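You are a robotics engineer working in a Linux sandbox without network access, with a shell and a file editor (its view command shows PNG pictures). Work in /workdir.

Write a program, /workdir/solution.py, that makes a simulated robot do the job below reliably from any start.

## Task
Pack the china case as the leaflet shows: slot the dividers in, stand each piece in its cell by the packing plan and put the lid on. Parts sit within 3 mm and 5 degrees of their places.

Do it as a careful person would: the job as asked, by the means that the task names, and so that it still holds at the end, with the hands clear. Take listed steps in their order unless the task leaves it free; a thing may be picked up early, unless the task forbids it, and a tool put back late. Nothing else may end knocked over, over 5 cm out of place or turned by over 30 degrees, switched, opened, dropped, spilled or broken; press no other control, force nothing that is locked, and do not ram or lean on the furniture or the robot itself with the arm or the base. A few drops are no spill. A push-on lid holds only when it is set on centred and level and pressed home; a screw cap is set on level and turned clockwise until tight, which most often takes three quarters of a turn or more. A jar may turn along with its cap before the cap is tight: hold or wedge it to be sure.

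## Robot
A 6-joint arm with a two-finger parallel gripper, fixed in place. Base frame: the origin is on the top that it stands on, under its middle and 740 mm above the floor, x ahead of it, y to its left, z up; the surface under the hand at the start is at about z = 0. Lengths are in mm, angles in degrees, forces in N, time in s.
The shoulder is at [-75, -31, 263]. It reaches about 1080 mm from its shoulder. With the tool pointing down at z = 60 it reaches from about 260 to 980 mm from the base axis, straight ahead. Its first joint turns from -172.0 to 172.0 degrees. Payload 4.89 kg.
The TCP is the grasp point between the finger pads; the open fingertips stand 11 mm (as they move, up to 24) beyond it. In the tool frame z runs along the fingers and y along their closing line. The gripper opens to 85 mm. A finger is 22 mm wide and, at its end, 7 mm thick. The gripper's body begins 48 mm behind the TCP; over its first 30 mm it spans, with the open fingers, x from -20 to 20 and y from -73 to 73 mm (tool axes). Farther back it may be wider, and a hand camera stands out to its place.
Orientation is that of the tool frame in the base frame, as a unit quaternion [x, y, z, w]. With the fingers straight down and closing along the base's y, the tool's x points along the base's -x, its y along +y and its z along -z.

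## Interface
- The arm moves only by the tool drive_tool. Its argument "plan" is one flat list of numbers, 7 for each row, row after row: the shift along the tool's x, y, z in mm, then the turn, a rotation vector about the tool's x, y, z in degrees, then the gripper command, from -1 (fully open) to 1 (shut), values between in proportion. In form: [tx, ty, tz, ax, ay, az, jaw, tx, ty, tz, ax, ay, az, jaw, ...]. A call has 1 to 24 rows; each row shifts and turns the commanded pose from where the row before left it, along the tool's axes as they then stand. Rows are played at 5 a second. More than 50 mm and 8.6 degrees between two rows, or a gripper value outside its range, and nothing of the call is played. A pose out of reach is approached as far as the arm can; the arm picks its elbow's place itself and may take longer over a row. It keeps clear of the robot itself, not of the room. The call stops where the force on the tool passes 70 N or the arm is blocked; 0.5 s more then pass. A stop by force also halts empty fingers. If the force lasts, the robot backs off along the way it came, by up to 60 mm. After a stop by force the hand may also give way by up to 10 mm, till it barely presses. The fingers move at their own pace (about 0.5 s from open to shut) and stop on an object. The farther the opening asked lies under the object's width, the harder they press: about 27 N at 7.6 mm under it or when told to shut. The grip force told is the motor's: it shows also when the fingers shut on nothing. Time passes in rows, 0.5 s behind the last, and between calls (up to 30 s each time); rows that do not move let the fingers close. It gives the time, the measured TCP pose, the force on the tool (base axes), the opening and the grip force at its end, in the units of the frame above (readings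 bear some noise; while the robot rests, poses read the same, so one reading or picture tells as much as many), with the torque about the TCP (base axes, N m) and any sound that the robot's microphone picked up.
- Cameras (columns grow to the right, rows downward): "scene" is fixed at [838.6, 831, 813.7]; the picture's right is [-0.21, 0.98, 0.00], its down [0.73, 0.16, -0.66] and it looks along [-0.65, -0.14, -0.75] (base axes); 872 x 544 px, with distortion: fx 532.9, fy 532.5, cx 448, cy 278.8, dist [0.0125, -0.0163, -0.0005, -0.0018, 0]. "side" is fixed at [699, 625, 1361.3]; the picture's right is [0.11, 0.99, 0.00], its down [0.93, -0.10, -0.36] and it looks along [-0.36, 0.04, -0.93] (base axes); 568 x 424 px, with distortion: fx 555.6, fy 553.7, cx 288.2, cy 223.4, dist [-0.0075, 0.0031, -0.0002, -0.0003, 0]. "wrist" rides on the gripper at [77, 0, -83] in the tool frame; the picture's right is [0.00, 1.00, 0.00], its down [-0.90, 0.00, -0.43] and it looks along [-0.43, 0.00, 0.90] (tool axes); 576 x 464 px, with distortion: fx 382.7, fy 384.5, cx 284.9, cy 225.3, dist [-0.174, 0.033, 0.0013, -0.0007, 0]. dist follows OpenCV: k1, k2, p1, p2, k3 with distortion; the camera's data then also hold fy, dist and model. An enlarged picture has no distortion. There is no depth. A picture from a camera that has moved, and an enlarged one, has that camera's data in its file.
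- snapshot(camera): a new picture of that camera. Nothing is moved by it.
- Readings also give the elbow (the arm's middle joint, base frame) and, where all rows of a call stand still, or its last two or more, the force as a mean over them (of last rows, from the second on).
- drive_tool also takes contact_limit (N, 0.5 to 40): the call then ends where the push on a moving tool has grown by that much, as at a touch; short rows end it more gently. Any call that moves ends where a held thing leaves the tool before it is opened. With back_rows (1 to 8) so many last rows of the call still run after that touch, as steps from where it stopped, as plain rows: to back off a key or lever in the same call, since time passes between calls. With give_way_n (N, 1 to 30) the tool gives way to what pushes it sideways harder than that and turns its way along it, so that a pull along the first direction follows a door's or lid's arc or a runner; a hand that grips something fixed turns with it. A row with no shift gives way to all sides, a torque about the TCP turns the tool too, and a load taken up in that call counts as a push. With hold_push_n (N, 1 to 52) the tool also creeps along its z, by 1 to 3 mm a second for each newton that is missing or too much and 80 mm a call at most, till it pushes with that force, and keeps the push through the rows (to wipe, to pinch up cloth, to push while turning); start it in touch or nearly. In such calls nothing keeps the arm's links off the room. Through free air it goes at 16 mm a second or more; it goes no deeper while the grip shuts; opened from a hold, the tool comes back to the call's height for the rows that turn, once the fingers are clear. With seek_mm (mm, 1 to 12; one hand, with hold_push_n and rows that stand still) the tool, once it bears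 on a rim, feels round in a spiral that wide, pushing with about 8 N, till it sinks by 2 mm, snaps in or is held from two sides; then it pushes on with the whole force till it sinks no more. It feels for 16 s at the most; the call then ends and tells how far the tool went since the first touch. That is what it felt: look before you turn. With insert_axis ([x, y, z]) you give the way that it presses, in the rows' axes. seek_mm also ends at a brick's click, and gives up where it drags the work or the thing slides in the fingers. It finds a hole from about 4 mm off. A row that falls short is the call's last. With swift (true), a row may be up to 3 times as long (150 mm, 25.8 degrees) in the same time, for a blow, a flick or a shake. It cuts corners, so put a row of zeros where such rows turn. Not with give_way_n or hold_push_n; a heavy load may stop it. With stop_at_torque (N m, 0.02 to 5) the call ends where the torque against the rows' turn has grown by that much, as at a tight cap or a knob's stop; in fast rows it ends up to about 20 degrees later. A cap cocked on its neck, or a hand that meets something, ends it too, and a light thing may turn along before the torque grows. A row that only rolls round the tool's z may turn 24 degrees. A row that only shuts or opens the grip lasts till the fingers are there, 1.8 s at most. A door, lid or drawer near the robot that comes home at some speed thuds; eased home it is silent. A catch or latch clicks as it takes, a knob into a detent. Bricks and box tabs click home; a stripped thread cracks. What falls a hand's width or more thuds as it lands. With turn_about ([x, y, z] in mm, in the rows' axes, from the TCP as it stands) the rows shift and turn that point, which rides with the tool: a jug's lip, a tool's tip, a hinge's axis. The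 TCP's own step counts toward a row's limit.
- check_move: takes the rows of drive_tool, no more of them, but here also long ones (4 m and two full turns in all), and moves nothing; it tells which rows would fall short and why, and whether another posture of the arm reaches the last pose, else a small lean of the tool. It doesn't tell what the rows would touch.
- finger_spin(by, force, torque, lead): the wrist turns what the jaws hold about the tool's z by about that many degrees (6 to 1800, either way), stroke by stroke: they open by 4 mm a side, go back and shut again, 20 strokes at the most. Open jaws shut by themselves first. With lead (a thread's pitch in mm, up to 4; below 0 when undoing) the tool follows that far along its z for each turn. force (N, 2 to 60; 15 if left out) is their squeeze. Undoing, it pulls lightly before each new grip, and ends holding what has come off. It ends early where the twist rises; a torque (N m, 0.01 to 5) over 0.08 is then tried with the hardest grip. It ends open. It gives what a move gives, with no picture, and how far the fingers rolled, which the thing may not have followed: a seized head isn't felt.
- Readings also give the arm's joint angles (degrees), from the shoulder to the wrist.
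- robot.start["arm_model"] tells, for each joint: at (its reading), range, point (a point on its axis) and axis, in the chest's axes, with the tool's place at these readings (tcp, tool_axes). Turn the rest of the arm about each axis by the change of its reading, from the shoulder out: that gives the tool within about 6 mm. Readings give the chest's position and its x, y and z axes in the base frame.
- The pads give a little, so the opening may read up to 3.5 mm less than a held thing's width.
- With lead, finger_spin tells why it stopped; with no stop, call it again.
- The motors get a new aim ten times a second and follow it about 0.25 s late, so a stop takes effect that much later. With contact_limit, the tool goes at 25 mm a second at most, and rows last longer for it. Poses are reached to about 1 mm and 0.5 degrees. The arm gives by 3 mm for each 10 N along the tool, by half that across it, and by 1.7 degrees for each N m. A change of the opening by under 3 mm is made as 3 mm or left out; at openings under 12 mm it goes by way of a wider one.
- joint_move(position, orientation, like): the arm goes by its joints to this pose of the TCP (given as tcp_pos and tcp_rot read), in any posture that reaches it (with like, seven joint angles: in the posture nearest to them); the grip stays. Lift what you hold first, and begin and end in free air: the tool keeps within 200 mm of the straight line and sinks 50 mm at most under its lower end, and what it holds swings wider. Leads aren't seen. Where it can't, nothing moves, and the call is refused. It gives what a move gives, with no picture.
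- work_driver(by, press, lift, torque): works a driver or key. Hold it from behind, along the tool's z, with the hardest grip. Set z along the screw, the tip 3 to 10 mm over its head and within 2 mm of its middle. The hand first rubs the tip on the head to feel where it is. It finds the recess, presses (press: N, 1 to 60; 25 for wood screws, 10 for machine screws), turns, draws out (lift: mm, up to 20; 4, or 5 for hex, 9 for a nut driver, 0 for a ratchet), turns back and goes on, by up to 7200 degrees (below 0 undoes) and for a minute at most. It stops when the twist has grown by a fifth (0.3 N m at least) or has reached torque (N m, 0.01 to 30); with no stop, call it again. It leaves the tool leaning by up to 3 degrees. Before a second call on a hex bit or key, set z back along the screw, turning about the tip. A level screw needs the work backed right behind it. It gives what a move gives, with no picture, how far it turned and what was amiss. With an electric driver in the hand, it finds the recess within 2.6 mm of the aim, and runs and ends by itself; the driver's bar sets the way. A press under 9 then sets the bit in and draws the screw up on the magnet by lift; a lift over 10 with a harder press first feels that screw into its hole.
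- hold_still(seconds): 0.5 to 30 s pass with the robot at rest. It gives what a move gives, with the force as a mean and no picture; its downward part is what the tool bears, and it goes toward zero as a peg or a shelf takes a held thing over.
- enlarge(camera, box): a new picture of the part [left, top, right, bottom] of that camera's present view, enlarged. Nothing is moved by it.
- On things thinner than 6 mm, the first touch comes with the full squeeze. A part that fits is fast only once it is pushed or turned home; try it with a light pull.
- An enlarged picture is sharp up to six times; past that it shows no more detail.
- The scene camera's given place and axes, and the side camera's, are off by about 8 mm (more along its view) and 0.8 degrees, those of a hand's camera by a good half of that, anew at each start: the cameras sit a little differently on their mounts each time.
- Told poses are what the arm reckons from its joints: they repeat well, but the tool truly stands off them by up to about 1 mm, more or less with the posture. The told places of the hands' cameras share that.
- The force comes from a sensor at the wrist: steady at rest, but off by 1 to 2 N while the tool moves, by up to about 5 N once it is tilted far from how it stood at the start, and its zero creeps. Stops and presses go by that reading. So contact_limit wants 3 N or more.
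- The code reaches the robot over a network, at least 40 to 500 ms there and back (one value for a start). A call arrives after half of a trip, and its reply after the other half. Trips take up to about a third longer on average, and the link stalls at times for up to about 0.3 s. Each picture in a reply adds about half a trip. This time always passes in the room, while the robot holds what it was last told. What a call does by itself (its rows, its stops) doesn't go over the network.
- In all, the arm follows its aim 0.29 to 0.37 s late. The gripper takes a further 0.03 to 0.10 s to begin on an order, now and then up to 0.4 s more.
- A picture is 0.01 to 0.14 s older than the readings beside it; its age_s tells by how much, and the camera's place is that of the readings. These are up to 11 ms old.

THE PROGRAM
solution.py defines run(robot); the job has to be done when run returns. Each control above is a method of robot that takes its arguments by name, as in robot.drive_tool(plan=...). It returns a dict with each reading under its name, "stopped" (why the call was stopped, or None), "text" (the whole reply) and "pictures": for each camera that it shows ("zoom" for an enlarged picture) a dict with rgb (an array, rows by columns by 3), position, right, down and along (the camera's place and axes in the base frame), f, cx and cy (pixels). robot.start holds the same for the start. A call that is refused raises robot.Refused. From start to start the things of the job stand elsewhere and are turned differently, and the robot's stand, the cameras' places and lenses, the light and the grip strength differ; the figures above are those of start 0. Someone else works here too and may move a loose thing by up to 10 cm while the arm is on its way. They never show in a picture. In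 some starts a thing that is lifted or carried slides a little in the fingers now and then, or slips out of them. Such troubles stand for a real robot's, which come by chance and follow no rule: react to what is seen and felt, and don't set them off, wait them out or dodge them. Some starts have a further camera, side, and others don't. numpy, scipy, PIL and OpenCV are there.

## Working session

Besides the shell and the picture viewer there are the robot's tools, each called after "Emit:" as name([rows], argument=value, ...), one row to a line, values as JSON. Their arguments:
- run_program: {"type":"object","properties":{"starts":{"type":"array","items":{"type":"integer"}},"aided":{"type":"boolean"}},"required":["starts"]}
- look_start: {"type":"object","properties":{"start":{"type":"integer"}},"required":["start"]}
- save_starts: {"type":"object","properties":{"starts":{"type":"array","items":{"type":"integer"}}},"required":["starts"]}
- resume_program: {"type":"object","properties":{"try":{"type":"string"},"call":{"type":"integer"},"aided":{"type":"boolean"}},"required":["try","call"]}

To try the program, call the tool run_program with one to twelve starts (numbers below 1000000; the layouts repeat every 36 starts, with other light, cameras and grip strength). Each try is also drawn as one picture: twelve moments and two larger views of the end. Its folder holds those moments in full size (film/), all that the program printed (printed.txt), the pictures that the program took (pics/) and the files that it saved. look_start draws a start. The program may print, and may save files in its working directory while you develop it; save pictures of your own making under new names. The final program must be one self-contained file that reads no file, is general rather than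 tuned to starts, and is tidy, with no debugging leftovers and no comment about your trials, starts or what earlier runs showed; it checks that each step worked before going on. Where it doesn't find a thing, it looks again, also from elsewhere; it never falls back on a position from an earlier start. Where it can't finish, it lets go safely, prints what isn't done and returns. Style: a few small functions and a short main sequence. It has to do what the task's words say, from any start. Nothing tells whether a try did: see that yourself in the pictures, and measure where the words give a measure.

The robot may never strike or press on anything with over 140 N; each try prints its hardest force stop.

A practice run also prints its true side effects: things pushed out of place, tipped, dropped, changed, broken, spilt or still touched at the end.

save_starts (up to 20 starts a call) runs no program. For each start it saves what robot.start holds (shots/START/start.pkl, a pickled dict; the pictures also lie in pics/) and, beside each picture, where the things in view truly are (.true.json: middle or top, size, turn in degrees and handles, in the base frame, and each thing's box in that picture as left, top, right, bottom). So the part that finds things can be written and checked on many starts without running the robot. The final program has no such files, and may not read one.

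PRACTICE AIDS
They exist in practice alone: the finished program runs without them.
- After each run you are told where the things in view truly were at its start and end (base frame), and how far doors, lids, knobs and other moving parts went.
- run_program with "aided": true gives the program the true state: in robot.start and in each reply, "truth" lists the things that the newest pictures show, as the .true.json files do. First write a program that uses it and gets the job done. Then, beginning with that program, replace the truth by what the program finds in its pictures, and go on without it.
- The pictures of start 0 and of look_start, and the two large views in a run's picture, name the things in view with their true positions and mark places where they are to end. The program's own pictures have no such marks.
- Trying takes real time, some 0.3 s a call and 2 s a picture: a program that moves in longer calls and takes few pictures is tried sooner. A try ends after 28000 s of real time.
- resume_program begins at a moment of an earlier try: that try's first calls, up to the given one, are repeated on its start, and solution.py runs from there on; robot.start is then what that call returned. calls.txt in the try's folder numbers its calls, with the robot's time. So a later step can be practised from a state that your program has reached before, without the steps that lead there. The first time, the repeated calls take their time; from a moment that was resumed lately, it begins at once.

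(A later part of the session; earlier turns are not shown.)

View /workdir/v/a.png

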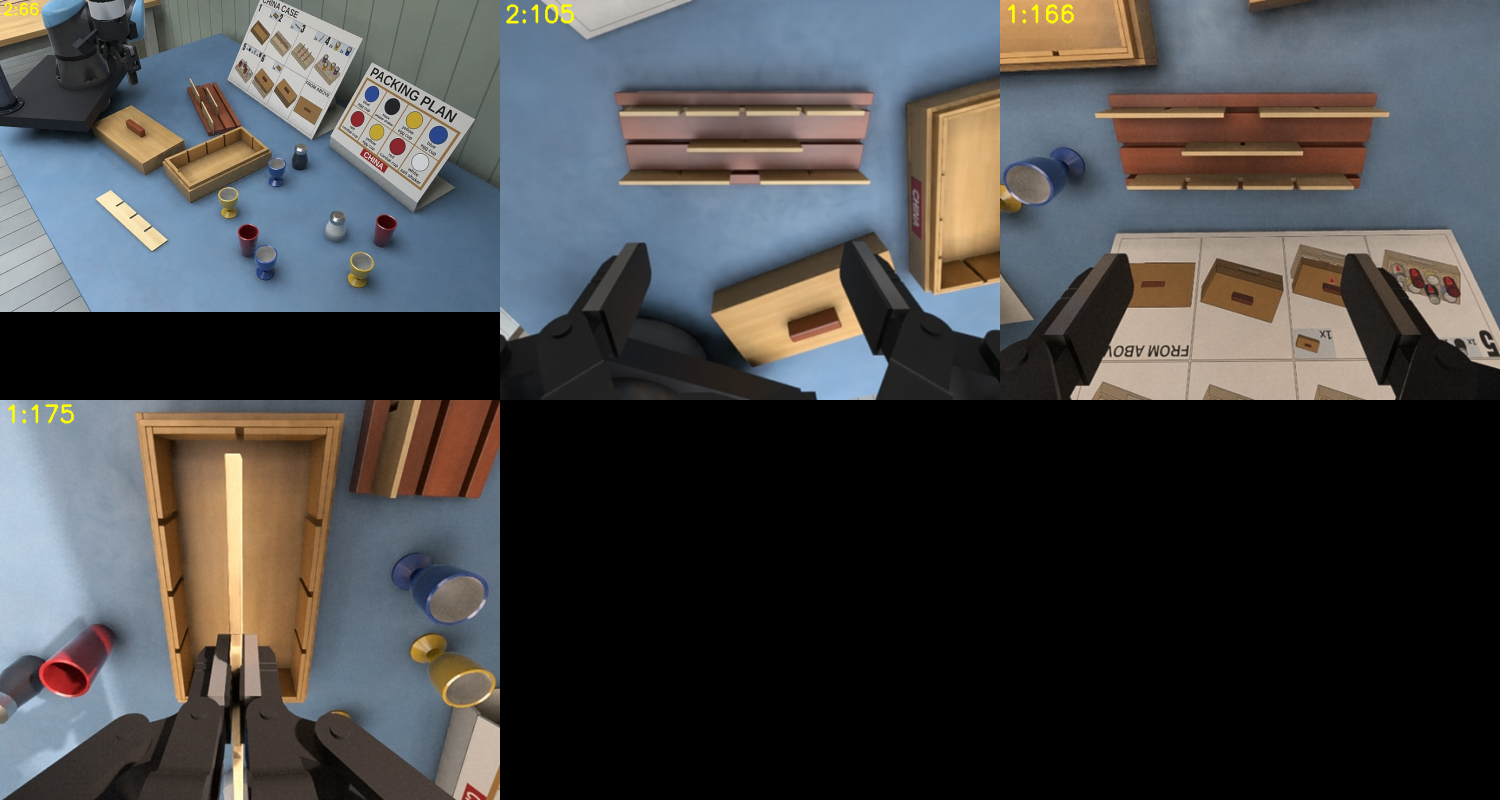

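```bash
cd /workdir; wc -l dev/s*.py; cat dev/s1_shapes.py dev/s2_vision.py
```

```text
  176 dev/s1_shapes.py
  343 dev/s2_vision.py
  164 dev/s3_arm.py
  150 dev/s4_bench.py
  194 dev/s5_hands.py
  176 dev/s6_job.py
    8 dev/show.py
   21 dev/sum.py
 1232 total
"""Pack the china case: dividers in, each piece into its cell by the plan, lid on.

Lengths are in mm, angles in degrees. A pose on the table is (x, y, yaw).
"""
from collections import namedtuple
from itertools import chain

import cv2
import numpy as np
from scipy import ndimage
from scipy.optimize import least_squares, linear_sum_assignment
from scipy.spatial import cKDTree
from scipy.spatial.transform import Rotation


# ---------------------------------------------------------------- geometry

def spin(axis, angle):
    return Rotation.from_euler(axis, angle, degrees=True).as_matrix()


def wrap(angle, period=360):
    return (angle + period / 2) % period - period / 2


def place(pose, points):
    """Points of a thing's own frame, in the base frame."""
    return np.asarray(points, float) @ spin('z', pose[2]).T + [pose[0], pose[1], 0]


def apart(a, b):
    return np.hypot(a[0] - b[0], a[1] - b[1])


def within(pose, spot, along, across):
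    """Whether a spot lies in a rectangle about the pose."""
    return (abs(place((0, 0, -pose[2]), [*(spot[:2] - pose[:2]), 0])[:2]) < (along, across)).all()


def lattice(xs, ys, zs=(0,)):
    return np.array([(x, y, z) for x in xs for y in ys for z in zs], float)


def block(length, width, *heights):
    return lattice((-length / 2, length / 2), (-width / 2, width / 2), heights)


def border(length, width):
    """Points round a rectangle."""
    xs, ys = np.linspace(-length / 2, length / 2, 9), np.linspace(-width / 2, width / 2, 7)
    return np.vstack([lattice(xs, ys[[0, -1]]), lattice(xs[[0, -1]], ys[1:-1])])


def sheet(length, width, height):
    return lattice(*(np.linspace(-side / 2, side / 2, int(side / 8) + 1) for side in (length, width)), (height,))


def rings(*profile, count=32):
    """Points on circles (radius, height) round the upright axis."""
    a = np.linspace(0, 2 * np.pi, count, endpoint=False)
    return np.vstack([np.c_[r * np.cos(a), r * np.sin(a), np.full(count, z)] for r, z in profile])


def on_card(xs, ups, foot):
    """Points on the face of a card that leans back from its lower edge at height foot."""
    return lattice(xs, ups) @ spin('x', 61).T + [0, 0, foot]


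# ---------------------------------------------------------------- the things

# parts: convex point sets whose outlines show, the uppermost first.
# probes: (colour, weight, points, heights); a probe counts where the colour shows at all its heights.
# edge: the colour step from outside to inside of the outline. bulk: points that the hand keeps off.
Thing = namedtuple('Thing', 'name parts probes edge bulk')
WARMER, BRIGHTER = np.array([1., 0, -1]), np.array([.4, .5, .2])

FLOOR, SHOULDER, RIM, PITCH = 8, 40, 50, 56
MOUTH = block(220, 108, RIM)
HANDLE = lattice((-24, -8, 8, 24), (0,))
WALLS = [('wood', 1, border(232, 120), (4, 38)), ('wood', -.7, border(266, 154), (4, 38))]
CASE = Thing('case', [np.vstack([block(246, 134, 0, SHOULDER), block(236.6, 124.6, RIM)])],
             WALLS + [('brown', -.6, HANDLE, (63,))], WARMER, sheet(246, 134, 46))
LID = Thing('lid', [block(246, 134, 0, 42)],
            [(c, .6 * w, p, z) for c, w, p, z in WALLS] + [('brown', .4, HANDLE, (63,))], WARMER,
            np.vstack([sheet(246, 134, 42), sheet(70, 16, 66)]))
ROWS = (-35, 35, 0)  # the rack's grooves
RACK = Thing('rack', [block(260, 100, 0, 17)],
             [('warm', .6, border(246, 86), (3, 15)), ('warm', -.7, border(280, 120), (3, 15)),
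              ('brown', .7, lattice(np.linspace(-120, 120, 9), (-45, -17, 17, 45)), (17,))], WARMER,
             sheet(260, 100, 17))


def card_probes(colour, weight, xs, ups, foot):
    rows = [on_card(xs, (up,), foot) for up in ups]
    return [(colour, weight / len(rows), row, (row[0, 2],)) for row in rows]


def card_bulk(width, length):
    """Points on a card and on the wall that may be behind it."""
    return np.vstack([on_card(np.arange(-width / 2 - 10, width / 2 + 20, 15), np.arange(0, length + 20, 15), 0) - [0, 12, 0],
                      lattice(np.arange(-450, 451, 30), (length / 2 + 40,), np.arange(0, 700, 30))])


DISC_XS, DISC_UPS = 68.5 * np.arange(-1.5, 2), (83, 156)
PLAN = Thing('plan', [on_card((-150, 150), (0, 222), 31)],
             card_probes('vivid', .8, DISC_XS, DISC_UPS, 31) + card_probes('red', .3, (-36, 36), (19,), 31)
             + card_probes('white', .2, (-120, -70, 70, 120), (15,), 31)
             + card_probes('vivid', -1, DISC_XS, (50, 122), 31), BRIGHTER, card_bulk(300, 257) - [0, 15, 0])
LEAFLET = Thing('leaflet', [on_card((-210, 210), (0, 302), 1)],
                card_probes('white', .6, (-200, -102, 0, 102, 200), (12, 140, 290), 1)
                + card_probes('warm', .4, (-150, -50, 50, 150), (65, 195), 1)
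                + card_probes('white', -.5, (-228, 228), (30, 110, 190), 1)
                + card_probes('white', -.3, (-150, -50, 50, 150), (-18,), 1), BRIGHTER, card_bulk(420, 302))

# What the hand carries, with its x along the hand's heading. The pads close at pinch on width.
# slack: how far the outline in the fingers may be fitted (x, y, z, pitch).
# end: a point on the end that shows a lengthwise slide. bottom: points that keep off the things below.
Item = namedtuple('Item', 'name parts edge pinch width slack end bottom')


def divider(name, length):
    pinch = 76 - length / 2  # its rear end is then under the camera; it sags a little about the pads
    return Item(name, [block(length, 4, 47)], BRIGHTER, np.array([pinch, 0, 36]), 4, (.01, .3, .01, .01),
                (-length / 2 - .02 * pinch, 0, 47), border(length, 4) + [0, 0, 5])


def piece(name, parts, width):
    return Item(name, parts, None, np.array([0, 0, 57]), width, (6, .5, 6, 6), None, rings((21, 0), (22, 30), count=8))


LONG, SHORT = divider('long divider', 226), divider('short divider', 114)
COVER = Item('lid', [block(246, 134, 42)], WARMER, np.array([0, 0, 56]), 16, (.01, .5, 6, 4),
             (34.4, 0, 65.4), border(246, 134))

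EGG_CUP = [rings((19.7, 62)), rings((22.4, 62), (22, 48), (19.5, 34), (14, 24)), rings((19, 0), (19, 3))]
CORDIAL = [rings((18.5, 64)), rings((21.5, 64), (17.5, 0))]
SHAKER = [rings((11, 66)), rings((11, 66), (16.5, 61.2)), rings((16.3, 57), (16.3, 49.5)),
          rings((16.3, 49.5), (21.5, 21), (21, 0))]

# circles: those that show whole from above. ink: its colour on the plan, against the paper's.
Kind = namedtuple('Kind', 'item circles ink')
KINDS = {
    'yellow': Kind(piece('yellow egg cup', EGG_CUP, 45), ((19.7, 62), (22.4, 62)), (1, .85, .3)),
    'blue': Kind(piece('blue egg cup', EGG_CUP, 45), ((19.7, 62), (22.4, 62)), (.22, .38, .75)),
    'dark': Kind(piece('pepper shaker', SHAKER, 34), ((11, 66), (16.5, 61.2)), (.24, .24, .25)),
    'white': Kind(piece('salt shaker', SHAKER, 34), ((11, 66), (16.5, 61.2)), (1.04, 1.04, 1.06)),
    'red': Kind(piece('cordial cup', CORDIAL, 43), ((18.5, 64), (21.5, 64)), (.75, .22, .23)),
}
CONTENTS = ('yellow', 'yellow', 'blue', 'blue', 'dark', 'white', 'red', 'red')  # in the leaflet's order
Sighting = namedtuple('Sighting', 'score kind foot')

SLOPE = 3.5  # of a piece's axis when it lies on its side


def on_its_side(kind):
    """A fallen piece with its top towards +x, as a thing to find and as an item to take."""
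    item = KINDS[kind].item
    *parts, pinch = (part @ spin('y', 90 - SLOPE).T + [-32, 0, 19] for part in (*item.parts, item.pinch))
    parts = parts[:1:-1] if kind in ('dark', 'white') else parts[1:]
    body = lattice((-24, -14, -4) if kind in ('dark', 'white') else (2, 12, 22), (-12, 0, 12))
    probes = [(kind, .6, body, (24,)), ('table', .5, border(92, 70), (20,)), ('table', -.5, lattice(range(-28, 29, 8), (0,)), (24,))]
    return (Thing('fallen ' + item.name, parts, probes, None, None),
            item._replace(pinch=pinch + [1, 0, 0], width=item.width + 1, bottom=pinch + border(120, 44) - [0, 0, 22]))


def lying_flat(item, notches):
    """A fallen divider with its upper edge towards +y, as a thing to find and as an item to take."""
    length = np.ptp(item.bottom[:, 0])
    probes = [('warm', .6, border(length - 12, 30), (4,)), ('table', .4, border(length + 16, 58), (2,)),
              ('warm', -.2, notches, (4,))]
    return (Thing('fallen ' + item.name, [block(length, 42, 0, 4)], probes, WARMER, None),
            item._replace(pinch=np.array([0, 0, 10]), width=42, bottom=border(length, 42)))


FALLEN = {LONG.name: lying_flat(LONG, lattice((-PITCH, 0, PITCH), (7, 12, 17))),
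          SHORT.name: lying_flat(SHORT, lattice((0,), (-7, -12, -17))), **{kind: on_its_side(kind) for kind in KINDS}}


# ---------------------------------------------------------------- seeing

def colour_masks(rgb):
    """Where each colour shows, judged against the blue of the table so that the light cancels."""
    logs = np.log(rgb + 8)
    warmth = logs @ np.float32([.5, .5, -1])
    lit = logs.mean(2) > np.log(45)
    table = lit & (warmth <= min(np.percentile(warmth, 45), -.08))
    logs = logs - (np.median(logs[table], 0) if table.sum() > 200 else np.log(np.float32([105, 135, 170])))
    a, b, light = logs[..., 0] - logs[..., 1], logs @ np.float32([.5, .5, -1]), logs.mean(2)
    red, warm = a > .2 + np.maximum(b, .1), b > .5
    masks = dict(
        warm=warm & ~red, red=red, blue=b < -.17,
        yellow=warm & (a < .13 + .27 * b),
        wood=warm & (a > .13 + .27 * b) & (a < .27 + .39 * b),
        brown=(warm & (a > .27 + .39 * b) | (b > .25) & (a > .05 + .72 * b)) & ~red,  # glossy, it turns pink
        white=(b > .14) & ~warm & (abs(a - .72 * b) < .1) & (light > -.5),
        dark=(light < -.6) & (abs(b - .1) < .3) & ~red,
        table=(abs(a) < .11) & (abs(b) < .14))
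    masks['warm'] |= masks['brown']
    masks['vivid'] = masks['yellow'] | masks['blue'] | masks['dark'] | red
    return {name: mask.astype(np.float32) for name, mask in masks.items()}


class View:
    """A picture without distortion; mount is its camera's error (shift, turn) in the camera's axes."""

    def __init__(self, picture, mount):
        self.rgb = cv2.GaussianBlur(picture['rgb'].astype(np.float32), (0, 0), .7)
        self.masks = colour_masks(self.rgb)
        self.f, self.middle = picture['f'], np.array([picture['cx'], picture['cy']])
        self.told_place = np.array(picture['position'], float)
        self.told_axes = np.array([picture['right'], picture['down'], picture['along']], float).T
        self.mount = mount

    def frame(self, mount=None):
        mount = self.mount if mount is None else mount
        return (self.told_place + self.told_axes @ mount[:3],
                self.told_axes @ Rotation.from_rotvec(mount[3:], degrees=True).as_matrix())

    def pixels(self, points, mount=None):
        origin, axes = self.frame(mount)
        seen = (points - origin) @ axes
        return seen[..., :2] / np.maximum(seen[..., 2:], 1e-3) * self.f + self.middle

    def inside(self, pixels, margin=3):
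        return ((pixels > margin) & (pixels < np.array(self.rgb.shape[1::-1]) - 1 - margin)).all(-1)

    def sample(self, image, points):
        pixels = np.clip(self.pixels(points), -9, 9999).astype(np.float32)
        return cv2.remap(image, pixels.reshape(-1, *pixels.shape[-2:]), None, cv2.INTER_LINEAR)

    def share(self, colour, points):
        return float(self.sample(self.masks[colour], points).mean())

    def scale(self, point):
        """Pixels per mm near a point."""
        return self.f / np.linalg.norm(point - self.frame()[0])


def ground(centre, span, step, z=0):
    ticks = step * np.arange(-int(span / step), int(span / step) + 1)
    xs, ys = np.meshgrid(centre[0] + ticks, centre[1] + ticks, indexing='ij')
    return np.dstack([xs, ys, np.full(xs.shape, z)])


def search(view, thing, centre, span, yaws, step=6):
    """The score and pose at which a thing's colours fit the view best."""
    pad = int(max(np.hypot(p[:, 0], p[:, 1]).max() for _, _, p, _ in thing.probes) / step) + 2
    grid = ground(centre, span + pad * step, step)
    size = len(grid) - 2 * pad
    maps = [np.min([view.sample(view.masks[colour], grid + [0, 0, z]) for z in heights], 0) * weight / len(points)
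            for colour, weight, points, heights in thing.probes]
    best = (-np.inf, None)
    for yaw in yaws:
        score = np.zeros((size, size), np.float32)
        for plane, (_, _, points, _) in zip(maps, thing.probes):
            for i, j, _ in np.rint(place((0, 0, yaw), points) / step).astype(int) + pad:
                score += plane[i:i + size, j:j + size]
        score = cv2.GaussianBlur(score, (0, 0), .6)
        i, j = np.unravel_index(score.argmax(), score.shape)
        if score[i, j] > best[0]:
            best = (float(score[i, j]), np.array([*grid[i + pad, j + pad, :2], yaw]))
    return best


def outline(view, parts, mount):
    """Samples along the visible outline: corner indices and fractions, pixels and outward normals."""
    found, nearer, first = [], [], 0
    for part in parts:
        corners = np.clip(view.pixels(part, mount), -5000, 5000)
        hull = cv2.convexHull(corners.astype(np.float32), returnPoints=False)[:, 0]
        starts, ends = corners[hull], corners[np.roll(hull, -1)]
        lengths = np.linalg.norm(ends - starts, axis=1) + 1e-9
        normals = (ends - starts)[:, ::-1] * [1, -1] / lengths[:, None]
        run = np.arange(1, lengths.sum(), 4)
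        side = np.searchsorted(np.cumsum(lengths), run).clip(0, len(hull) - 1)
        along = 1 - (np.cumsum(lengths)[side] - run) / lengths[side]
        pixels = starts[side] + along[:, None] * (ends - starts)[side]
        shown = view.inside(pixels)
        for on_edge, outward in nearer:
            shown &= (pixels @ outward.T - (on_edge * outward).sum(1)).max(1) > 1.5
        found.append(np.c_[first + hull[side], first + np.roll(hull, -1)[side], along, pixels, normals[side]][shown])
        nearer.append((starts, normals))
        first += len(part)
    found = np.vstack(found)
    return found[:, 0].astype(int), found[:, 1].astype(int), found[:, 2:3], found[:, 3:5], found[:, 5:]


def edge_offsets(view, pixels, normals, reach, edge):
    """How far along each normal the clearest colour step lies, and whether there is one."""
    steps = np.arange(-reach - 1.5, reach + 1.6, .5)
    lines = pixels[:, None] + normals[:, None] * steps[:, None]
    profile = np.mean([cv2.remap(view.rgb, (lines + side * normals[:, None, ::-1] * [1, -1]).astype(np.float32), None,
                                 cv2.INTER_LINEAR, borderMode=cv2.BORDER_REPLICATE) for side in (-1.3, 0, 1.3)], 0)
    change = profile[:, :-2] - profile[:, 2:]
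    slope = np.linalg.norm(change, axis=2) if edge is None else change @ edge
    left, mid, right = slope[:, :-2], slope[:, 1:-1], slope[:, 2:]
    peaks = np.where((mid > left) & (mid >= right), np.minimum(mid, 25) / (1 + (steps[2:-2] / reach) ** 2), 0)
    at = (np.arange(len(pixels)), peaks.argmax(1))
    shift = .25 * (left[at] - right[at]) / np.minimum(left[at] - 2 * mid[at] + right[at], -1e-6)
    return steps[2:-2][at[1]] + shift.clip(-.5, .5), (peaks[at] > 0) & (mid[at] > 5)


def fit(views, shape, edge, guess, slack, reaches):
    """Fit an outline to the views. shape(values) gives the parts and the camera's mount (None: as known).

    Gives the values, how unsure each is, and for each view the share of the outline that was met.
    """
    guess, slack = np.append(guess, 0.), np.append(slack, .05)  # the last value: edges seem shifted by the blur
    values = guess
    for reach in reaches:
        parts, mount = shape(values[:-1])
        aims = []
        for view in views:
            i, j, along, pixels, normals = outline(view, parts, mount)
            if len(i) < 12:
                return values[:-1], slack[:-1], np.zeros(len(views))
            scale = view.scale(parts[0].mean(0))
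            offsets, seen = edge_offsets(view, pixels, normals, max(reach * scale, 1.5), edge)
            aims.append((i[seen], j[seen], along[seen], normals[seen], ((pixels * normals).sum(1) + offsets)[seen], len(i)))

        def misses(trial):
            parts, mount = shape(trial[:-1])
            corners = [view.pixels(np.vstack(parts), mount) for view in views]
            return [((c[i] + along * (c[j] - c[i])) * normals).sum(1) + trial[-1] - aim
                    for c, (i, j, along, normals, aim, _) in zip(corners, aims)]

        result = least_squares(lambda trial: np.concatenate([*misses(trial), (trial - guess) / slack]), values,
                               loss='cauchy', f_scale=max(reach * scale / 4, .4), x_scale=slack, max_nfev=15)
        values = result.x
    doubt = np.sqrt(np.diag(np.linalg.inv(result.jac.T @ result.jac + np.diag(.01 / slack ** 2))))
    met = [np.sum(abs(miss) < max(.9, .5 * scale)) / aim[-1] for miss, aim in zip(misses(values), aims)]
    return values[:-1], doubt[:-1], np.array(met)


def refine(views, thing, pose, reaches=(12, 8, 4, 2, 1), slack=(20, 20, 10)):
    """Fit the pose of a thing that stands on the table."""
    return fit(views, lambda p: ([place(p, part) for part in thing.parts], None), thing.edge, pose, slack, reaches)


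def traced(view, part):
    """The share of a part's outline along which the view shows an edge."""
    *_, pixels, normals = outline(view, [part], None)
    return edge_offsets(view, pixels, normals, max(1.5 * view.scale(part[0]), 1.2), None)[1].mean() if len(pixels) else 0


def divider_shift(view, end, axes):
    """How far along axes' x a divider's rear end lies from where it was expected; 0 if no end shows."""
    shifts = np.arange(-22, 22, .25)
    points = end + lattice(shifts, (-3.9, -3.4, -.7, .7, 3.4, 3.9)) @ axes.T
    lanes = np.log(view.sample(view.rgb, points) + 8).reshape(len(shifts), 3, 2, 3).mean(2)
    steps = lanes[:, ::2] - lanes[:, 1:2]
    contrast = np.linalg.norm(steps - .8 * steps.mean(2, keepdims=True), axis=2).min(1)
    contrast *= view.inside(view.pixels(end + shifts[:, None] * axes[:, 0]), 0)
    level = np.clip(np.median(contrast[shifts > 8]), .08, .4)
    shift = shifts[np.cumsum(.5 - np.minimum(contrast / level, 1)).argmax()]
    lens = (view.frame()[0] - end) @ axes  # from behind, the outline ends at the lower corner
    return shift + max(shift - lens[0], 0) * 42 / lens[2] if abs(shift) < 14 else 0


def handle_shift(view, end, axes):
    """How far along axes' x the dark handle's front end lies from where it was expected."""
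    shifts = np.arange(-14, 14, .2)
    light = view.sample(view.rgb, end + lattice(shifts, (-3, 0, 3)) @ axes.T)[0, :, 1].reshape(-1, 3).mean(1)
    return shifts[ndimage.gaussian_filter1d(light, 3, order=1).argmax()]


def in_fingers(view, item, pinch, axes):
    """How a held item has slid (x, y, z) and pitched from its grip at pinch, and the share of its outline met."""
    def placed(points, values):
        return pinch + ((points - item.pinch) @ spin('y', values[3]).T + values[:3]) @ axes.T

    fits = [fit([view], lambda values: ([placed(part, values) for part in item.parts], None), item.edge,
                np.multiply(item.slack, start), item.slack, (4, 2.5, 1.5, .8, .5))
            for start in ((0, 0, 0, 0), (-1, 0, 0, 0), (1, 0, 0, 0), (0, 0, -1, 0))]
    values, _, met = max(fits, key=lambda found: found[2][0])
    if item.end:
        shift = handle_shift if item is COVER else divider_shift
        values[0] += shift(view, placed(item.end, values), axes @ spin('y', values[3]))
    return values * [1, 0, 1, 1], met[0]  # the fingers keep it in their middle


def pin_down(view, thing, guess):
    """The pose of a thing near guess, and whether the view leaves no doubt of it."""
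    starts = [search(view, thing, guess, span, guess[2] + np.arange(-turn, turn + 1, 4))[1] for span, turn in ((12, 4), (150, 40))]
    options = []
    for start in (*starts, starts[1] + [0, 0, 180]):
        pose, doubt, met = refine([view], thing, start)
        colours = sum(weight * view.share(colour, place(pose, points) + [0, 0, heights[-1]])
                      for colour, weight, points, heights in thing.probes)
        mistaken = (thing is CASE or thing is LID) and (traced(view, place(pose, MOUTH)) > .4) != (thing is CASE)
        options.append((colours + met[0] - mistaken - (doubt.max() > 2), pose))
    quality, pose = max(options, key=lambda option: option[0])
    note('pin', thing.name, np.round([o[0] for o in options], 2), pose.round(1))
    return pose, quality > 1.1


def stands_still(view, case):
    """Whether this view, even of a part, shows the case where it was."""
    pose, _, met = refine([view], CASE, case, (3, 2, 1), (.5, .5, .15))
    note('still', (pose - case).round(2), met.round(2))
    return met[0] > .35 and apart(pose, case) < 2.5


def calibrate(views, case):
    """The case's pose and the wrist camera's mount, from views of the case from all round."""
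    values, _, met = fit(views, lambda v: ([place(v, CASE.parts[0])], v[3:]), CASE.edge,
                         [*case, *views[0].mount], (20, 20, 10, 8, 8, 8, 1, 1, 1), (16, 12, 8, 4, 2, 1, 1))
    return values[:3], values[3:], met


def label_share(views, case):
    """How much of the label shows on the case's -y side, in the views from that side."""
    label = place(case, lattice(np.linspace(-32, 32, 17), (-67,), np.linspace(12, 28, 5)))
    outward = -spin('z', case[2])[:, 1]
    return max((view.share('red', label) for view in views if (view.frame()[0] - label[0]) @ outward > 60), default=0)


def roundness(view, circles, grid):
    """At each point of the grid, how well the edges follow these circles about it (up to 1)."""
    step, total = grid[1, 0, 0] - grid[0, 0, 0], 0
    for radius, height in circles:
        plane = view.sample(view.rgb, grid + [0, 0, height])
        gy, gx = (cv2.Sobel(plane, -1, *order) / 8 for order in ((1, 0), (0, 1)))
        strength = (gx ** 2 + gy ** 2).sum(2) + 12
        ticks = np.arange(-int(radius / step) - 2, int(radius / step) + 3)
        spots = ticks[:, None] + 1j * ticks
        ring = np.exp(-(abs(spots) - radius / step) ** 2)
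        ring = ring / ring.sum() * np.exp(2j * np.angle(spots))
        total += (cv2.filter2D((gx ** 2 - gy ** 2).sum(2) / strength, -1, ring.real)
                  + cv2.filter2D(2 * (gx * gy).sum(2) / strength, -1, ring.imag))
    return total / len(circles)


def colouring(view, kind, foot):
    """How well the colours of something round that stands at foot suit this kind of piece (up to 1)."""
    towards = view.frame()[0] - foot
    front = spin('z', np.degrees(np.arctan2(towards[1], towards[0])))
    flank = rings((21, 20), (21, 30), (19, 38)) if kind in ('dark', 'white') else rings((21.3, 62), (21.5, 52))
    flank = flank[(flank[:, 0] > 12) | (flank[:, 2] > 60)] @ front.T + foot
    mouth = rings((6, 62), (14, 62)) + foot
    if kind == 'red':
        return view.share('red', np.vstack([flank, mouth]))
    if kind in ('yellow', 'blue'):
        return min(2 * view.share(kind, flank), 1 - view.share(kind, mouth))
    plain = 1 - 2 * sum(view.share(c, np.vstack([flank, rings((21, 61)) + foot])) for c in ('blue', 'yellow', 'red'))
    body, near = view.sample(view.rgb, flank), view.sample(view.rgb, rings((32, 20), (42, 20)) + foot)
    paler = np.log((np.median(body[..., 0]) + 8) / (np.percentile(near[..., 0], 35) + 8))
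    pale = np.clip(view.share('white', flank) + paler + .3, 0, 1)
    return min(plain, pale if kind == 'white' else 1 - pale)


def refine_piece(view, kind, foot):
    """Where a piece stands exactly, and the share of its outline that was met."""
    parts = KINDS[kind].item.parts[:None if foot[2] == 0 else 2]
    spot, _, met = fit([view], lambda p: ([part + [*p, foot[2]] for part in parts], None), None, foot[:2], (5, 5), (2, 1.2, .8))
    return np.array([*spot, foot[2]]), met[0]


def spot_pieces(view, centre, span):
    """Sightings of the pieces that stand round centre, and at its height."""
    grid, found = ground(centre, span, 1.6, centre[2]), []
    shown = view.inside(view.pixels(grid + [0, 0, 62]), 10)
    for circles in dict.fromkeys(kind.circles for kind in KINDS.values()):
        score = roundness(view, circles, grid) * shown
        for i, j in np.argwhere((score > .4) & (score == cv2.dilate(score, np.ones((9, 9))))):
            suits, kind = max((colouring(view, kind, grid[i, j]), kind) for kind in KINDS if KINDS[kind].circles == circles)
            if suits > .45:
                foot, met = refine_piece(view, kind, grid[i, j])
                found.append(Sighting(score[i, j] + .3 * suits + met, kind, foot))
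    return distinct(sighting for sighting in found if sighting.score > 1.5)


def distinct(sightings):
    """Of sightings at the same place the surest, and these in order."""
    kept = []
    for sighting in sorted(sightings, key=lambda sighting: -sighting.score):
        if all(apart(sighting.foot, other.foot) > 36 for other in kept):
            kept.append(sighting)
    return kept


def piece_in_cell(view, kind, middle):
    """Where a piece of this kind stands in the cell with this middle, or None."""
    grid = ground(middle, 40, 1, FLOOR)
    score = roundness(view, KINDS[kind].circles, grid)[33:-33, 33:-33]
    foot, met = refine_piece(view, kind, grid[33:-33, 33:-33].reshape(-1, 3)[score.argmax()])
    note('sits', (foot - middle)[:2].round(1), kind, round(float(score.max()), 2), round(met, 2))
    return foot if score.max() + met > 1.25 else None


def spot_dividers(view, rack):
    """The dividers that stand in the rack, as (item, row, pose)."""
    found, along = [], np.arange(-170, 171.)
    for row in ROWS:
        light = view.sample(view.rgb, place(rack, lattice(along, row + np.arange(-13, 14), (47,))))[0, :, 1]
        light = np.log(light.reshape(len(along), -1) + 8)
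        ridge = np.max([light[:, k - 1:k + 2].mean(1) - np.maximum(light[:, k - 4], light[:, k + 4]) for k in range(5, 22)], 0)
        strips = ndimage.label(ndimage.binary_closing(ndimage.median_filter(ridge, 7) > .1, np.ones(17)))[0]
        for strip, in ndimage.find_objects(strips):
            for item in (LONG, SHORT):
                if abs(len(along[strip]) - np.ptp(item.bottom[:, 0])) < 16:
                    found.append((item, row, np.array([*place(rack, [along[strip].mean(), row, 0])[:2], rack[2]])))
    return found


def read_plan(view, card):
    """Each kind of piece with the middle of its cell, the label being towards -y; None if the card isn't clear."""
    face = view.sample(view.rgb, place(card, on_card(np.linspace(-140, 140, 20), np.linspace(10, 210, 15), 31)))[0]
    paper = np.median(face[face.sum(1) >= np.median(face.sum(1))], 0)
    cells, unlike = [], []
    for up, across in zip(DISC_UPS, (-.5, .5)):
        for x, along in zip(DISC_XS, np.arange(-1.5, 2)):
            disc = place(card, on_card(x + np.linspace(-8, 8, 5), up + np.linspace(-8, 8, 5), 31))
            ink = np.median(view.sample(view.rgb, disc)[0], 0) / paper
            cells.append((PITCH * along, PITCH * across))
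            unlike.append([np.linalg.norm(ink - KINDS[kind].ink) for kind in CONTENTS])
    kinds, chosen = linear_sum_assignment(np.transpose(unlike))
    if np.array(unlike)[chosen, kinds].max() < .28:
        return [(CONTENTS[kind], cells[cell]) for kind, cell in zip(kinds, chosen)]
```

```bash
cd /workdir; cat dev/s3_arm.py dev/s4_bench.py
```

```text
# ---------------------------------------------------------------- moving

SHOULDER_AT = np.array([60., 0, 263])
STAND = sheet(280, 356, 100) + [15, -42, 0]
ABOVE_ALL, TRAVEL, STRETCH = 330, 170, 806
PAD, TIP = 12, 24  # beyond the TCP: where the pads take hold, and the shut fingers' ends

# The fingers point down; the camera faces along heading; tilt swings the fingers that way, lean to its left.
Stance = namedtuple('Stance', 'position heading tilt lean', defaults=[0, 0])
DOWNWARD = np.diag([-1., 1, -1])


def attitude(stance):
    return spin('ZYX', (stance.heading, -stance.tilt, stance.lean)) @ DOWNWARD


def lifted(stance, by):
    return stance._replace(position=stance.position + [0, 0, by])


def at_height(stance, height):
    return lifted(stance, height - stance.position[2])


def grip_stance(pinch, *angles):
    """The stance at which the pads close on this point."""
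    return Stance(pinch - PAD * attitude(Stance(pinch, *angles))[:, 2], *angles)


def posture(stance):
    """The first and last joint's angles, the arm's stretch and the middles of the wrist housings."""
    axes = attitude(stance)
    centre = stance.position - 242 * axes[:, 2]
    out = centre - SHOULDER_AT
    swing = np.degrees(np.arctan2(out[1], out[0]) - np.arcsin(min(134 / np.hypot(out[0], out[1]), 1)))
    across = spin('z', swing)[:, 1]
    link = np.cross(axes[:, 2], across)
    link /= np.linalg.norm(link)
    roll = np.degrees(np.arctan2(np.cross(-link, axes[:, 0]) @ axes[:, 2], -link @ axes[:, 0]))
    inner = centre - 100 * link - 134 * across
    ahead = (inner - SHOULDER_AT) @ spin('z', swing)[:, 0]
    return swing, roll, np.hypot(ahead, inner[2] - SHOULDER_AT[2]) * np.sign(ahead), np.array([centre, centre - 100 * link, inner])


def in_reach(stance):
    _, roll, stretch, _ = posture(stance)
    return abs(roll) < 172 and 170 < stretch < STRETCH


def hand(opening):
    """Balls (x, y, z, radius in the tool's frame) that cover the fingers, the gripper and its camera."""
    half = opening / 2
    balls = [(x, side * (half + 4), z, 6) for x in (-6, 6) for side in (-1, 1) for z in (16, 0)]
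    balls += [ball for side in (-1, 1) for ball in ((0, side * (half + 14), -28, 14), (0, side * 52, -63, 23))]
    return np.array(balls + [(0, 0, -95, 42), (0, 0, -150, 45), (72, 0, -103, 36)], float)


def drawn_in(stance):
    """The stance, moved towards the shoulder as far as the arm is too short for it."""
    while posture(stance)[2] > STRETCH + 4:
        stance = stance._replace(position=stance.position - (stance.position - SHOULDER_AT) * [.001, .001, 0])
    return stance


def line(start, end, step):
    """Stances along a straight way, turning the way round that the last joint allows."""
    swings = [posture(stance)[0] for stance in (start, end)]
    ends = np.array([[*s.position, swing + wrap(s.heading - swing), s.tilt, s.lean] for s, swing in zip((start, end), swings)])
    way = ends[1] - ends[0]
    count = int(max(np.linalg.norm(way[:3]) / step, abs(way[3:]).sum() / 7.5)) + 1
    return [drawn_in(Stance(p[:3], *p[3:])) for p in np.linspace(*ends, count + 1)[1:]]


def route(start, end, height):
    """The corners of a way: up, higher up, across at this height, down and further down."""
    up, down = ([drawn_in(at_height(s, max(s.position[2], z))) for z in (-np.inf, TRAVEL, height)] for s in (start, end))
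    return up + down[::-1]


class Setback(Exception):
    """A step did not work out; it may be tried again."""


def require(condition, otherwise):
    if not condition:
        raise Setback(otherwise)


class Arm:
    def __init__(self, robot):
        self.robot, self.reading = robot, robot.start
        self.jaw, self.mount = -1., np.zeros(6)

    @property
    def position(self):
        return np.array(self.reading['tcp_pos'], float)

    @property
    def axes(self):
        return Rotation.from_quat(self.reading['tcp_rot']).as_matrix()

    @property
    def stance(self):
        return Stance(self.position, *Rotation.from_matrix(self.axes @ DOWNWARD).as_euler('ZYX', degrees=True) * [1, -1, 1])

    def follow(self, poses, **options):
        """Drive through poses (position, axes). True if nothing stopped the tool."""
        rows, at, axes = [], self.position, self.axes
        for position, new_axes in poses:
            turn = Rotation.from_matrix(axes.T @ new_axes).as_rotvec(degrees=True)
            rows.append([*axes.T @ (position - at), *turn, self.jaw])
            at, axes = position, new_axes
        for first in range(0, len(rows), 24):
            try:
                self.reading = self.robot.drive_tool(plan=np.ravel(rows[first:first + 24]).tolist(), **options)
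            except self.robot.Refused as refusal:
                raise Setback(f'a move was refused: {refusal}')
            if self.reading['stopped']:
                return False
        return True

    def travel(self, stances, **options):
        """Drive through stances. True if the tool got to the last."""
        return (self.follow([(s.position, attitude(s)) for s in stances], **options)
                and np.linalg.norm(self.position - stances[-1].position) < 8)

    def move(self, stance, step=36, **options):
        return self.travel(line(self.stance, stance, step), **options)

    def feel_down(self, stance, step=5, force=4):
        """Go down gently to the stance or to the first touch. Gives the height that is left over."""
        self.move(stance, step, contact_limit=force)
        return self.position[2] - stance.position[2]

    def settle(self, stance):
        """The joints stick within half a degree: twice the same swing onto the stance cancels that."""
        axes = attitude(stance)
        aside = (stance.position + [3, 3, 8], axes @ Rotation.from_rotvec([1.5, 1.5, 2], degrees=True).as_matrix())
        for _ in range(2):
            self.follow([aside, (stance.position, axes)])

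    def wiggle(self, size, stance):
        """Feel about with a light push, along, across and by turning."""
        here, beats = self.position, np.linspace(0, 2 * np.pi, 25)[1:]
        way = [Stance(here + place((0, 0, stance.heading), [size * np.sin(t), size * np.sin(3 * t), 0]),
                      stance.heading + .4 * size * np.sin(2 * t), stance.tilt) for t in beats]
        down = self.axes.T @ [0, 0, -1]
        self.travel(way, hold_push_n=3.5, insert_axis=down.tolist())

    def set_opening(self, width):
        self.jaw = float(np.clip(1 - width / 42.5, -1, 1))
        self.follow([(self.position, self.axes)])

    def grip(self):
        """Shut the fingers. True if something is between them."""
        self.set_opening(0)
        return self.reading['opening'] > 1.5

    def look(self, camera='wrist'):
        height, width = self.robot.start['pictures'][camera]['rgb'].shape[:2]
        picture = self.robot.enlarge(camera=camera, box=[0, 0, width, height])['pictures']['zoom']
        return View(picture, self.mount if camera == 'wrist' else np.zeros(6))


# ---------------------------------------------------------------- the table

class Bench:
    """What is known of the things on the table, and the ways of the hand among them."""

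    def __init__(self, robot):
        self.arm = Arm(robot)
        self.poses, self.plan, self.loose = {}, [], []
        self.fitted, self.packed = set(), set()  # the dividers and lid that are in place; the cells that are filled
        self.held = None  # the item in the fingers and the stance at which it was taken
        self.cameras = [camera for camera in ('scene', 'side') if camera in robot.start['pictures']]
        eye, along = (np.array(robot.start['pictures']['scene'][key]) for key in ('position', 'along'))
        self.middle = (eye - along * eye[2] / along[2]) * [1, 1, 0]

    @property
    def case(self):
        return self.poses[CASE.name]

    def cell_floor(self, cell):
        return place(self.case, [*cell, FLOOR])

    def obstacles(self):
        points = [place(self.poses[thing.name], thing.bulk) for thing in (CASE, LID, RACK, PLAN, LEAFLET)
                  if thing.name in self.poses and not (thing is LID and self.held and self.held[0] is COVER)]
        feet = [sighting.foot for sighting in self.loose] + [self.cell_floor(cell) for cell in self.packed]
        return cKDTree(np.vstack([STAND, *points, *(rings((22, 62), (22, 40), (22, 20), count=20) + foot for foot in feet)]))

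    def room(self, stances, opening, obstacles):
        """The least gap between hand, wrist or load and the obstacles, or between the hand's body and the table."""
        balls = hand(opening)
        if self.held:
            item, taken = self.held
            load = (item.bottom - item.pinch) @ attitude(taken._replace(heading=0)) + [0, 0, PAD]
            balls = np.vstack([np.c_[load, np.full(len(load), 3)], balls])
        middles = np.array([np.vstack([s.position + balls[:, :3] @ attitude(s).T, posture(s)[3]]) for s in stances])
        radii = np.r_[balls[:, 3], 50, 50, 50]
        return min((obstacles.query(middles)[0] - radii).min(), (middles[..., 2] - radii)[:, radii > 10].min() - 5)

    def choose(self, stances, opening, wanted=12):
        """The first stance that is in reach and has the room wanted, else the roomiest."""
        obstacles, best = self.obstacles(), (-8, None)
        for stance in stances:
            if in_reach(stance) and in_reach(at_height(stance, max(TRAVEL, stance.position[2]))):
                room = self.room([stance], opening, obstacles)
                if room >= wanted:
                    return stance
                best = max(best, (room, stance), key=lambda option: option[0])
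        note('WARN tight', best)
        require(best[1], 'the hand cannot get there')
        return best[1]

    def go(self, stance):
        """Travel there, as low as the things on the way allow."""
        arm, obstacles = self.arm, self.obstacles()
        ways = [route(arm.stance, stance, height) for height in (TRAVEL, 220, 275, ABOVE_ALL)]
        aloft = [[s for a, b in zip(way[1:4], way[2:5]) for s in line(a, b, 20)] for way in ways]
        rooms = [min(self.room(stances, arm.reading['opening'], obstacles), 12) for stances in aloft]
        note('go' if max(rooms) > 8 else 'WARN go', np.round(rooms))
        corners = ways[np.argmax(rooms)]
        for last, corner in zip(corners, corners[1:]):
            if np.linalg.norm(corner.position - last.position) + abs(wrap(np.subtract(corner[1:], last[1:]))).max() > 2:
                require(arm.move(corner), 'the arm was stopped on its way, or lost its load')

    def look_at(self, spot, height, heading):
        """A view from above, facing along heading or the opposite way as nearly as can be."""
        heading += 180 * (abs(wrap(heading - self.arm.stance.heading)) > 90)
        turns = (0, 180, 30, -30, 150, -150, 60, -60, 90, -90)
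        self.go(self.choose((Stance(place((*spot[:2], heading + turn), [-short, 0, height]), heading + turn)
                             for short in (0, 50, 100, 150, 220, 300) for turn in turns), 85))
        return self.arm.look()

    def tour(self):
        """Views of the whole table from the hand, beginning near it and keeping in front of the cards."""
        bearing = np.degrees(np.arctan2(self.middle[1], self.middle[0] - SHOULDER_AT[0]))
        stops = [Stance(place((*SHOULDER_AT[:2], bearing + turn), [out, 0, ABOVE_ALL]), bearing + turn + facing)
                 for turn in (-33, -11, 11, 33) for out, facing in ((480, 0), (790, 0), (420, 140))]
        hub, obstacles = Stance(self.middle + [0, 0, ABOVE_ALL], bearing), self.obstacles()
        stops = [stop for stop in stops if self.room(line(hub, stop, 20), 85, obstacles) > 20]
        self.arm.set_opening(85)
        while stops:
            stops.sort(key=lambda stop: -apart(stop.position, self.arm.position))
            self.go(stops.pop())
            yield self.arm.look()

    def all_views(self):
        return chain(map(self.arm.look, self.cameras), self.tour())

    def glimpse(self, view, thing):
        """How well a thing's colours fit the view, and roughly where."""
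        return search(view, thing, self.middle, 620, range(0, 180 if thing is CASE or thing is LID else 360, 5))

    def guesses(self, thing):
        if thing.name in self.poses:
            yield self.poses[thing.name]
        for view in self.all_views():
            score, pose = self.glimpse(view, thing)
            note('guess', thing.name, round(score, 2), pose.round())
            if score > .4:
                yield pose

    def find(self, thing, height=220):
        """Go and look at a thing: where it was, else where the fixed cameras or a tour show it."""
        self.arm.set_opening(85)
        for guess in self.guesses(thing):
            for _ in range(2):
                view = self.look_at(guess, height, guess[2] + 90)
                pose, sure = pin_down(view, thing, guess)
                if apart(pose, guess) < 25:
                    break
                guess = pose
            if sure:
                before = self.poses.get(thing.name, pose)[2]
                self.poses[thing.name] = np.array([*pose[:2], before + wrap(pose[2] - before, 180)])
                return view
        raise Setback(f'the {thing.name} is not to be seen')

    def find_fallen(self, name):
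        """The pose of a fallen divider or piece, and the item that it makes as it lies."""
        thing, item = FALLEN[name]
        self.find(thing, TRAVEL)
        return self.poses.pop(thing.name), item

    def note_pieces(self, view):
        """Add the pieces that this view shows standing on the table, or in a cell that isn't packed yet."""
        for seen in spot_pieces(view, self.middle, 620):
            if within(self.case, seen.foot, 130, 75):
                if any(apart(seen.foot, self.cell_floor(cell)) < 28 for cell in self.packed):
                    continue
                seen = next(iter(spot_pieces(view, seen.foot + [0, 0, FLOOR], 40)), seen)
            self.loose = distinct(self.loose + [seen])

    def claim_piece(self, kind):
        """Where a loose piece of this kind stands, or None; it is struck off the list."""
        views = self.tour()
        while not any(seen.kind == kind for seen in self.loose):
            view = next(views, None)
            if view is None:
                return None
            self.note_pieces(view)
        return self.loose.pop([seen.kind for seen in self.loose].index(kind)).foot

    def bare_spots(self):
        """Places where the table is bare, those at an easy distance from the shoulder first."""
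        view, grid = self.arm.look('scene'), ground(self.middle, 400, 10)
        bare = cv2.blur(view.sample(view.masks['table'], grid), (11, 11))
        spots = grid[::3, ::3][bare[::3, ::3] > .97]
        spots = spots[self.obstacles().query(spots + [0, 0, 30])[0] > 55]
        return sorted(spots, key=lambda spot: abs(apart(spot, SHOULDER_AT) - 600) + apart(spot, self.middle) / 2)
```

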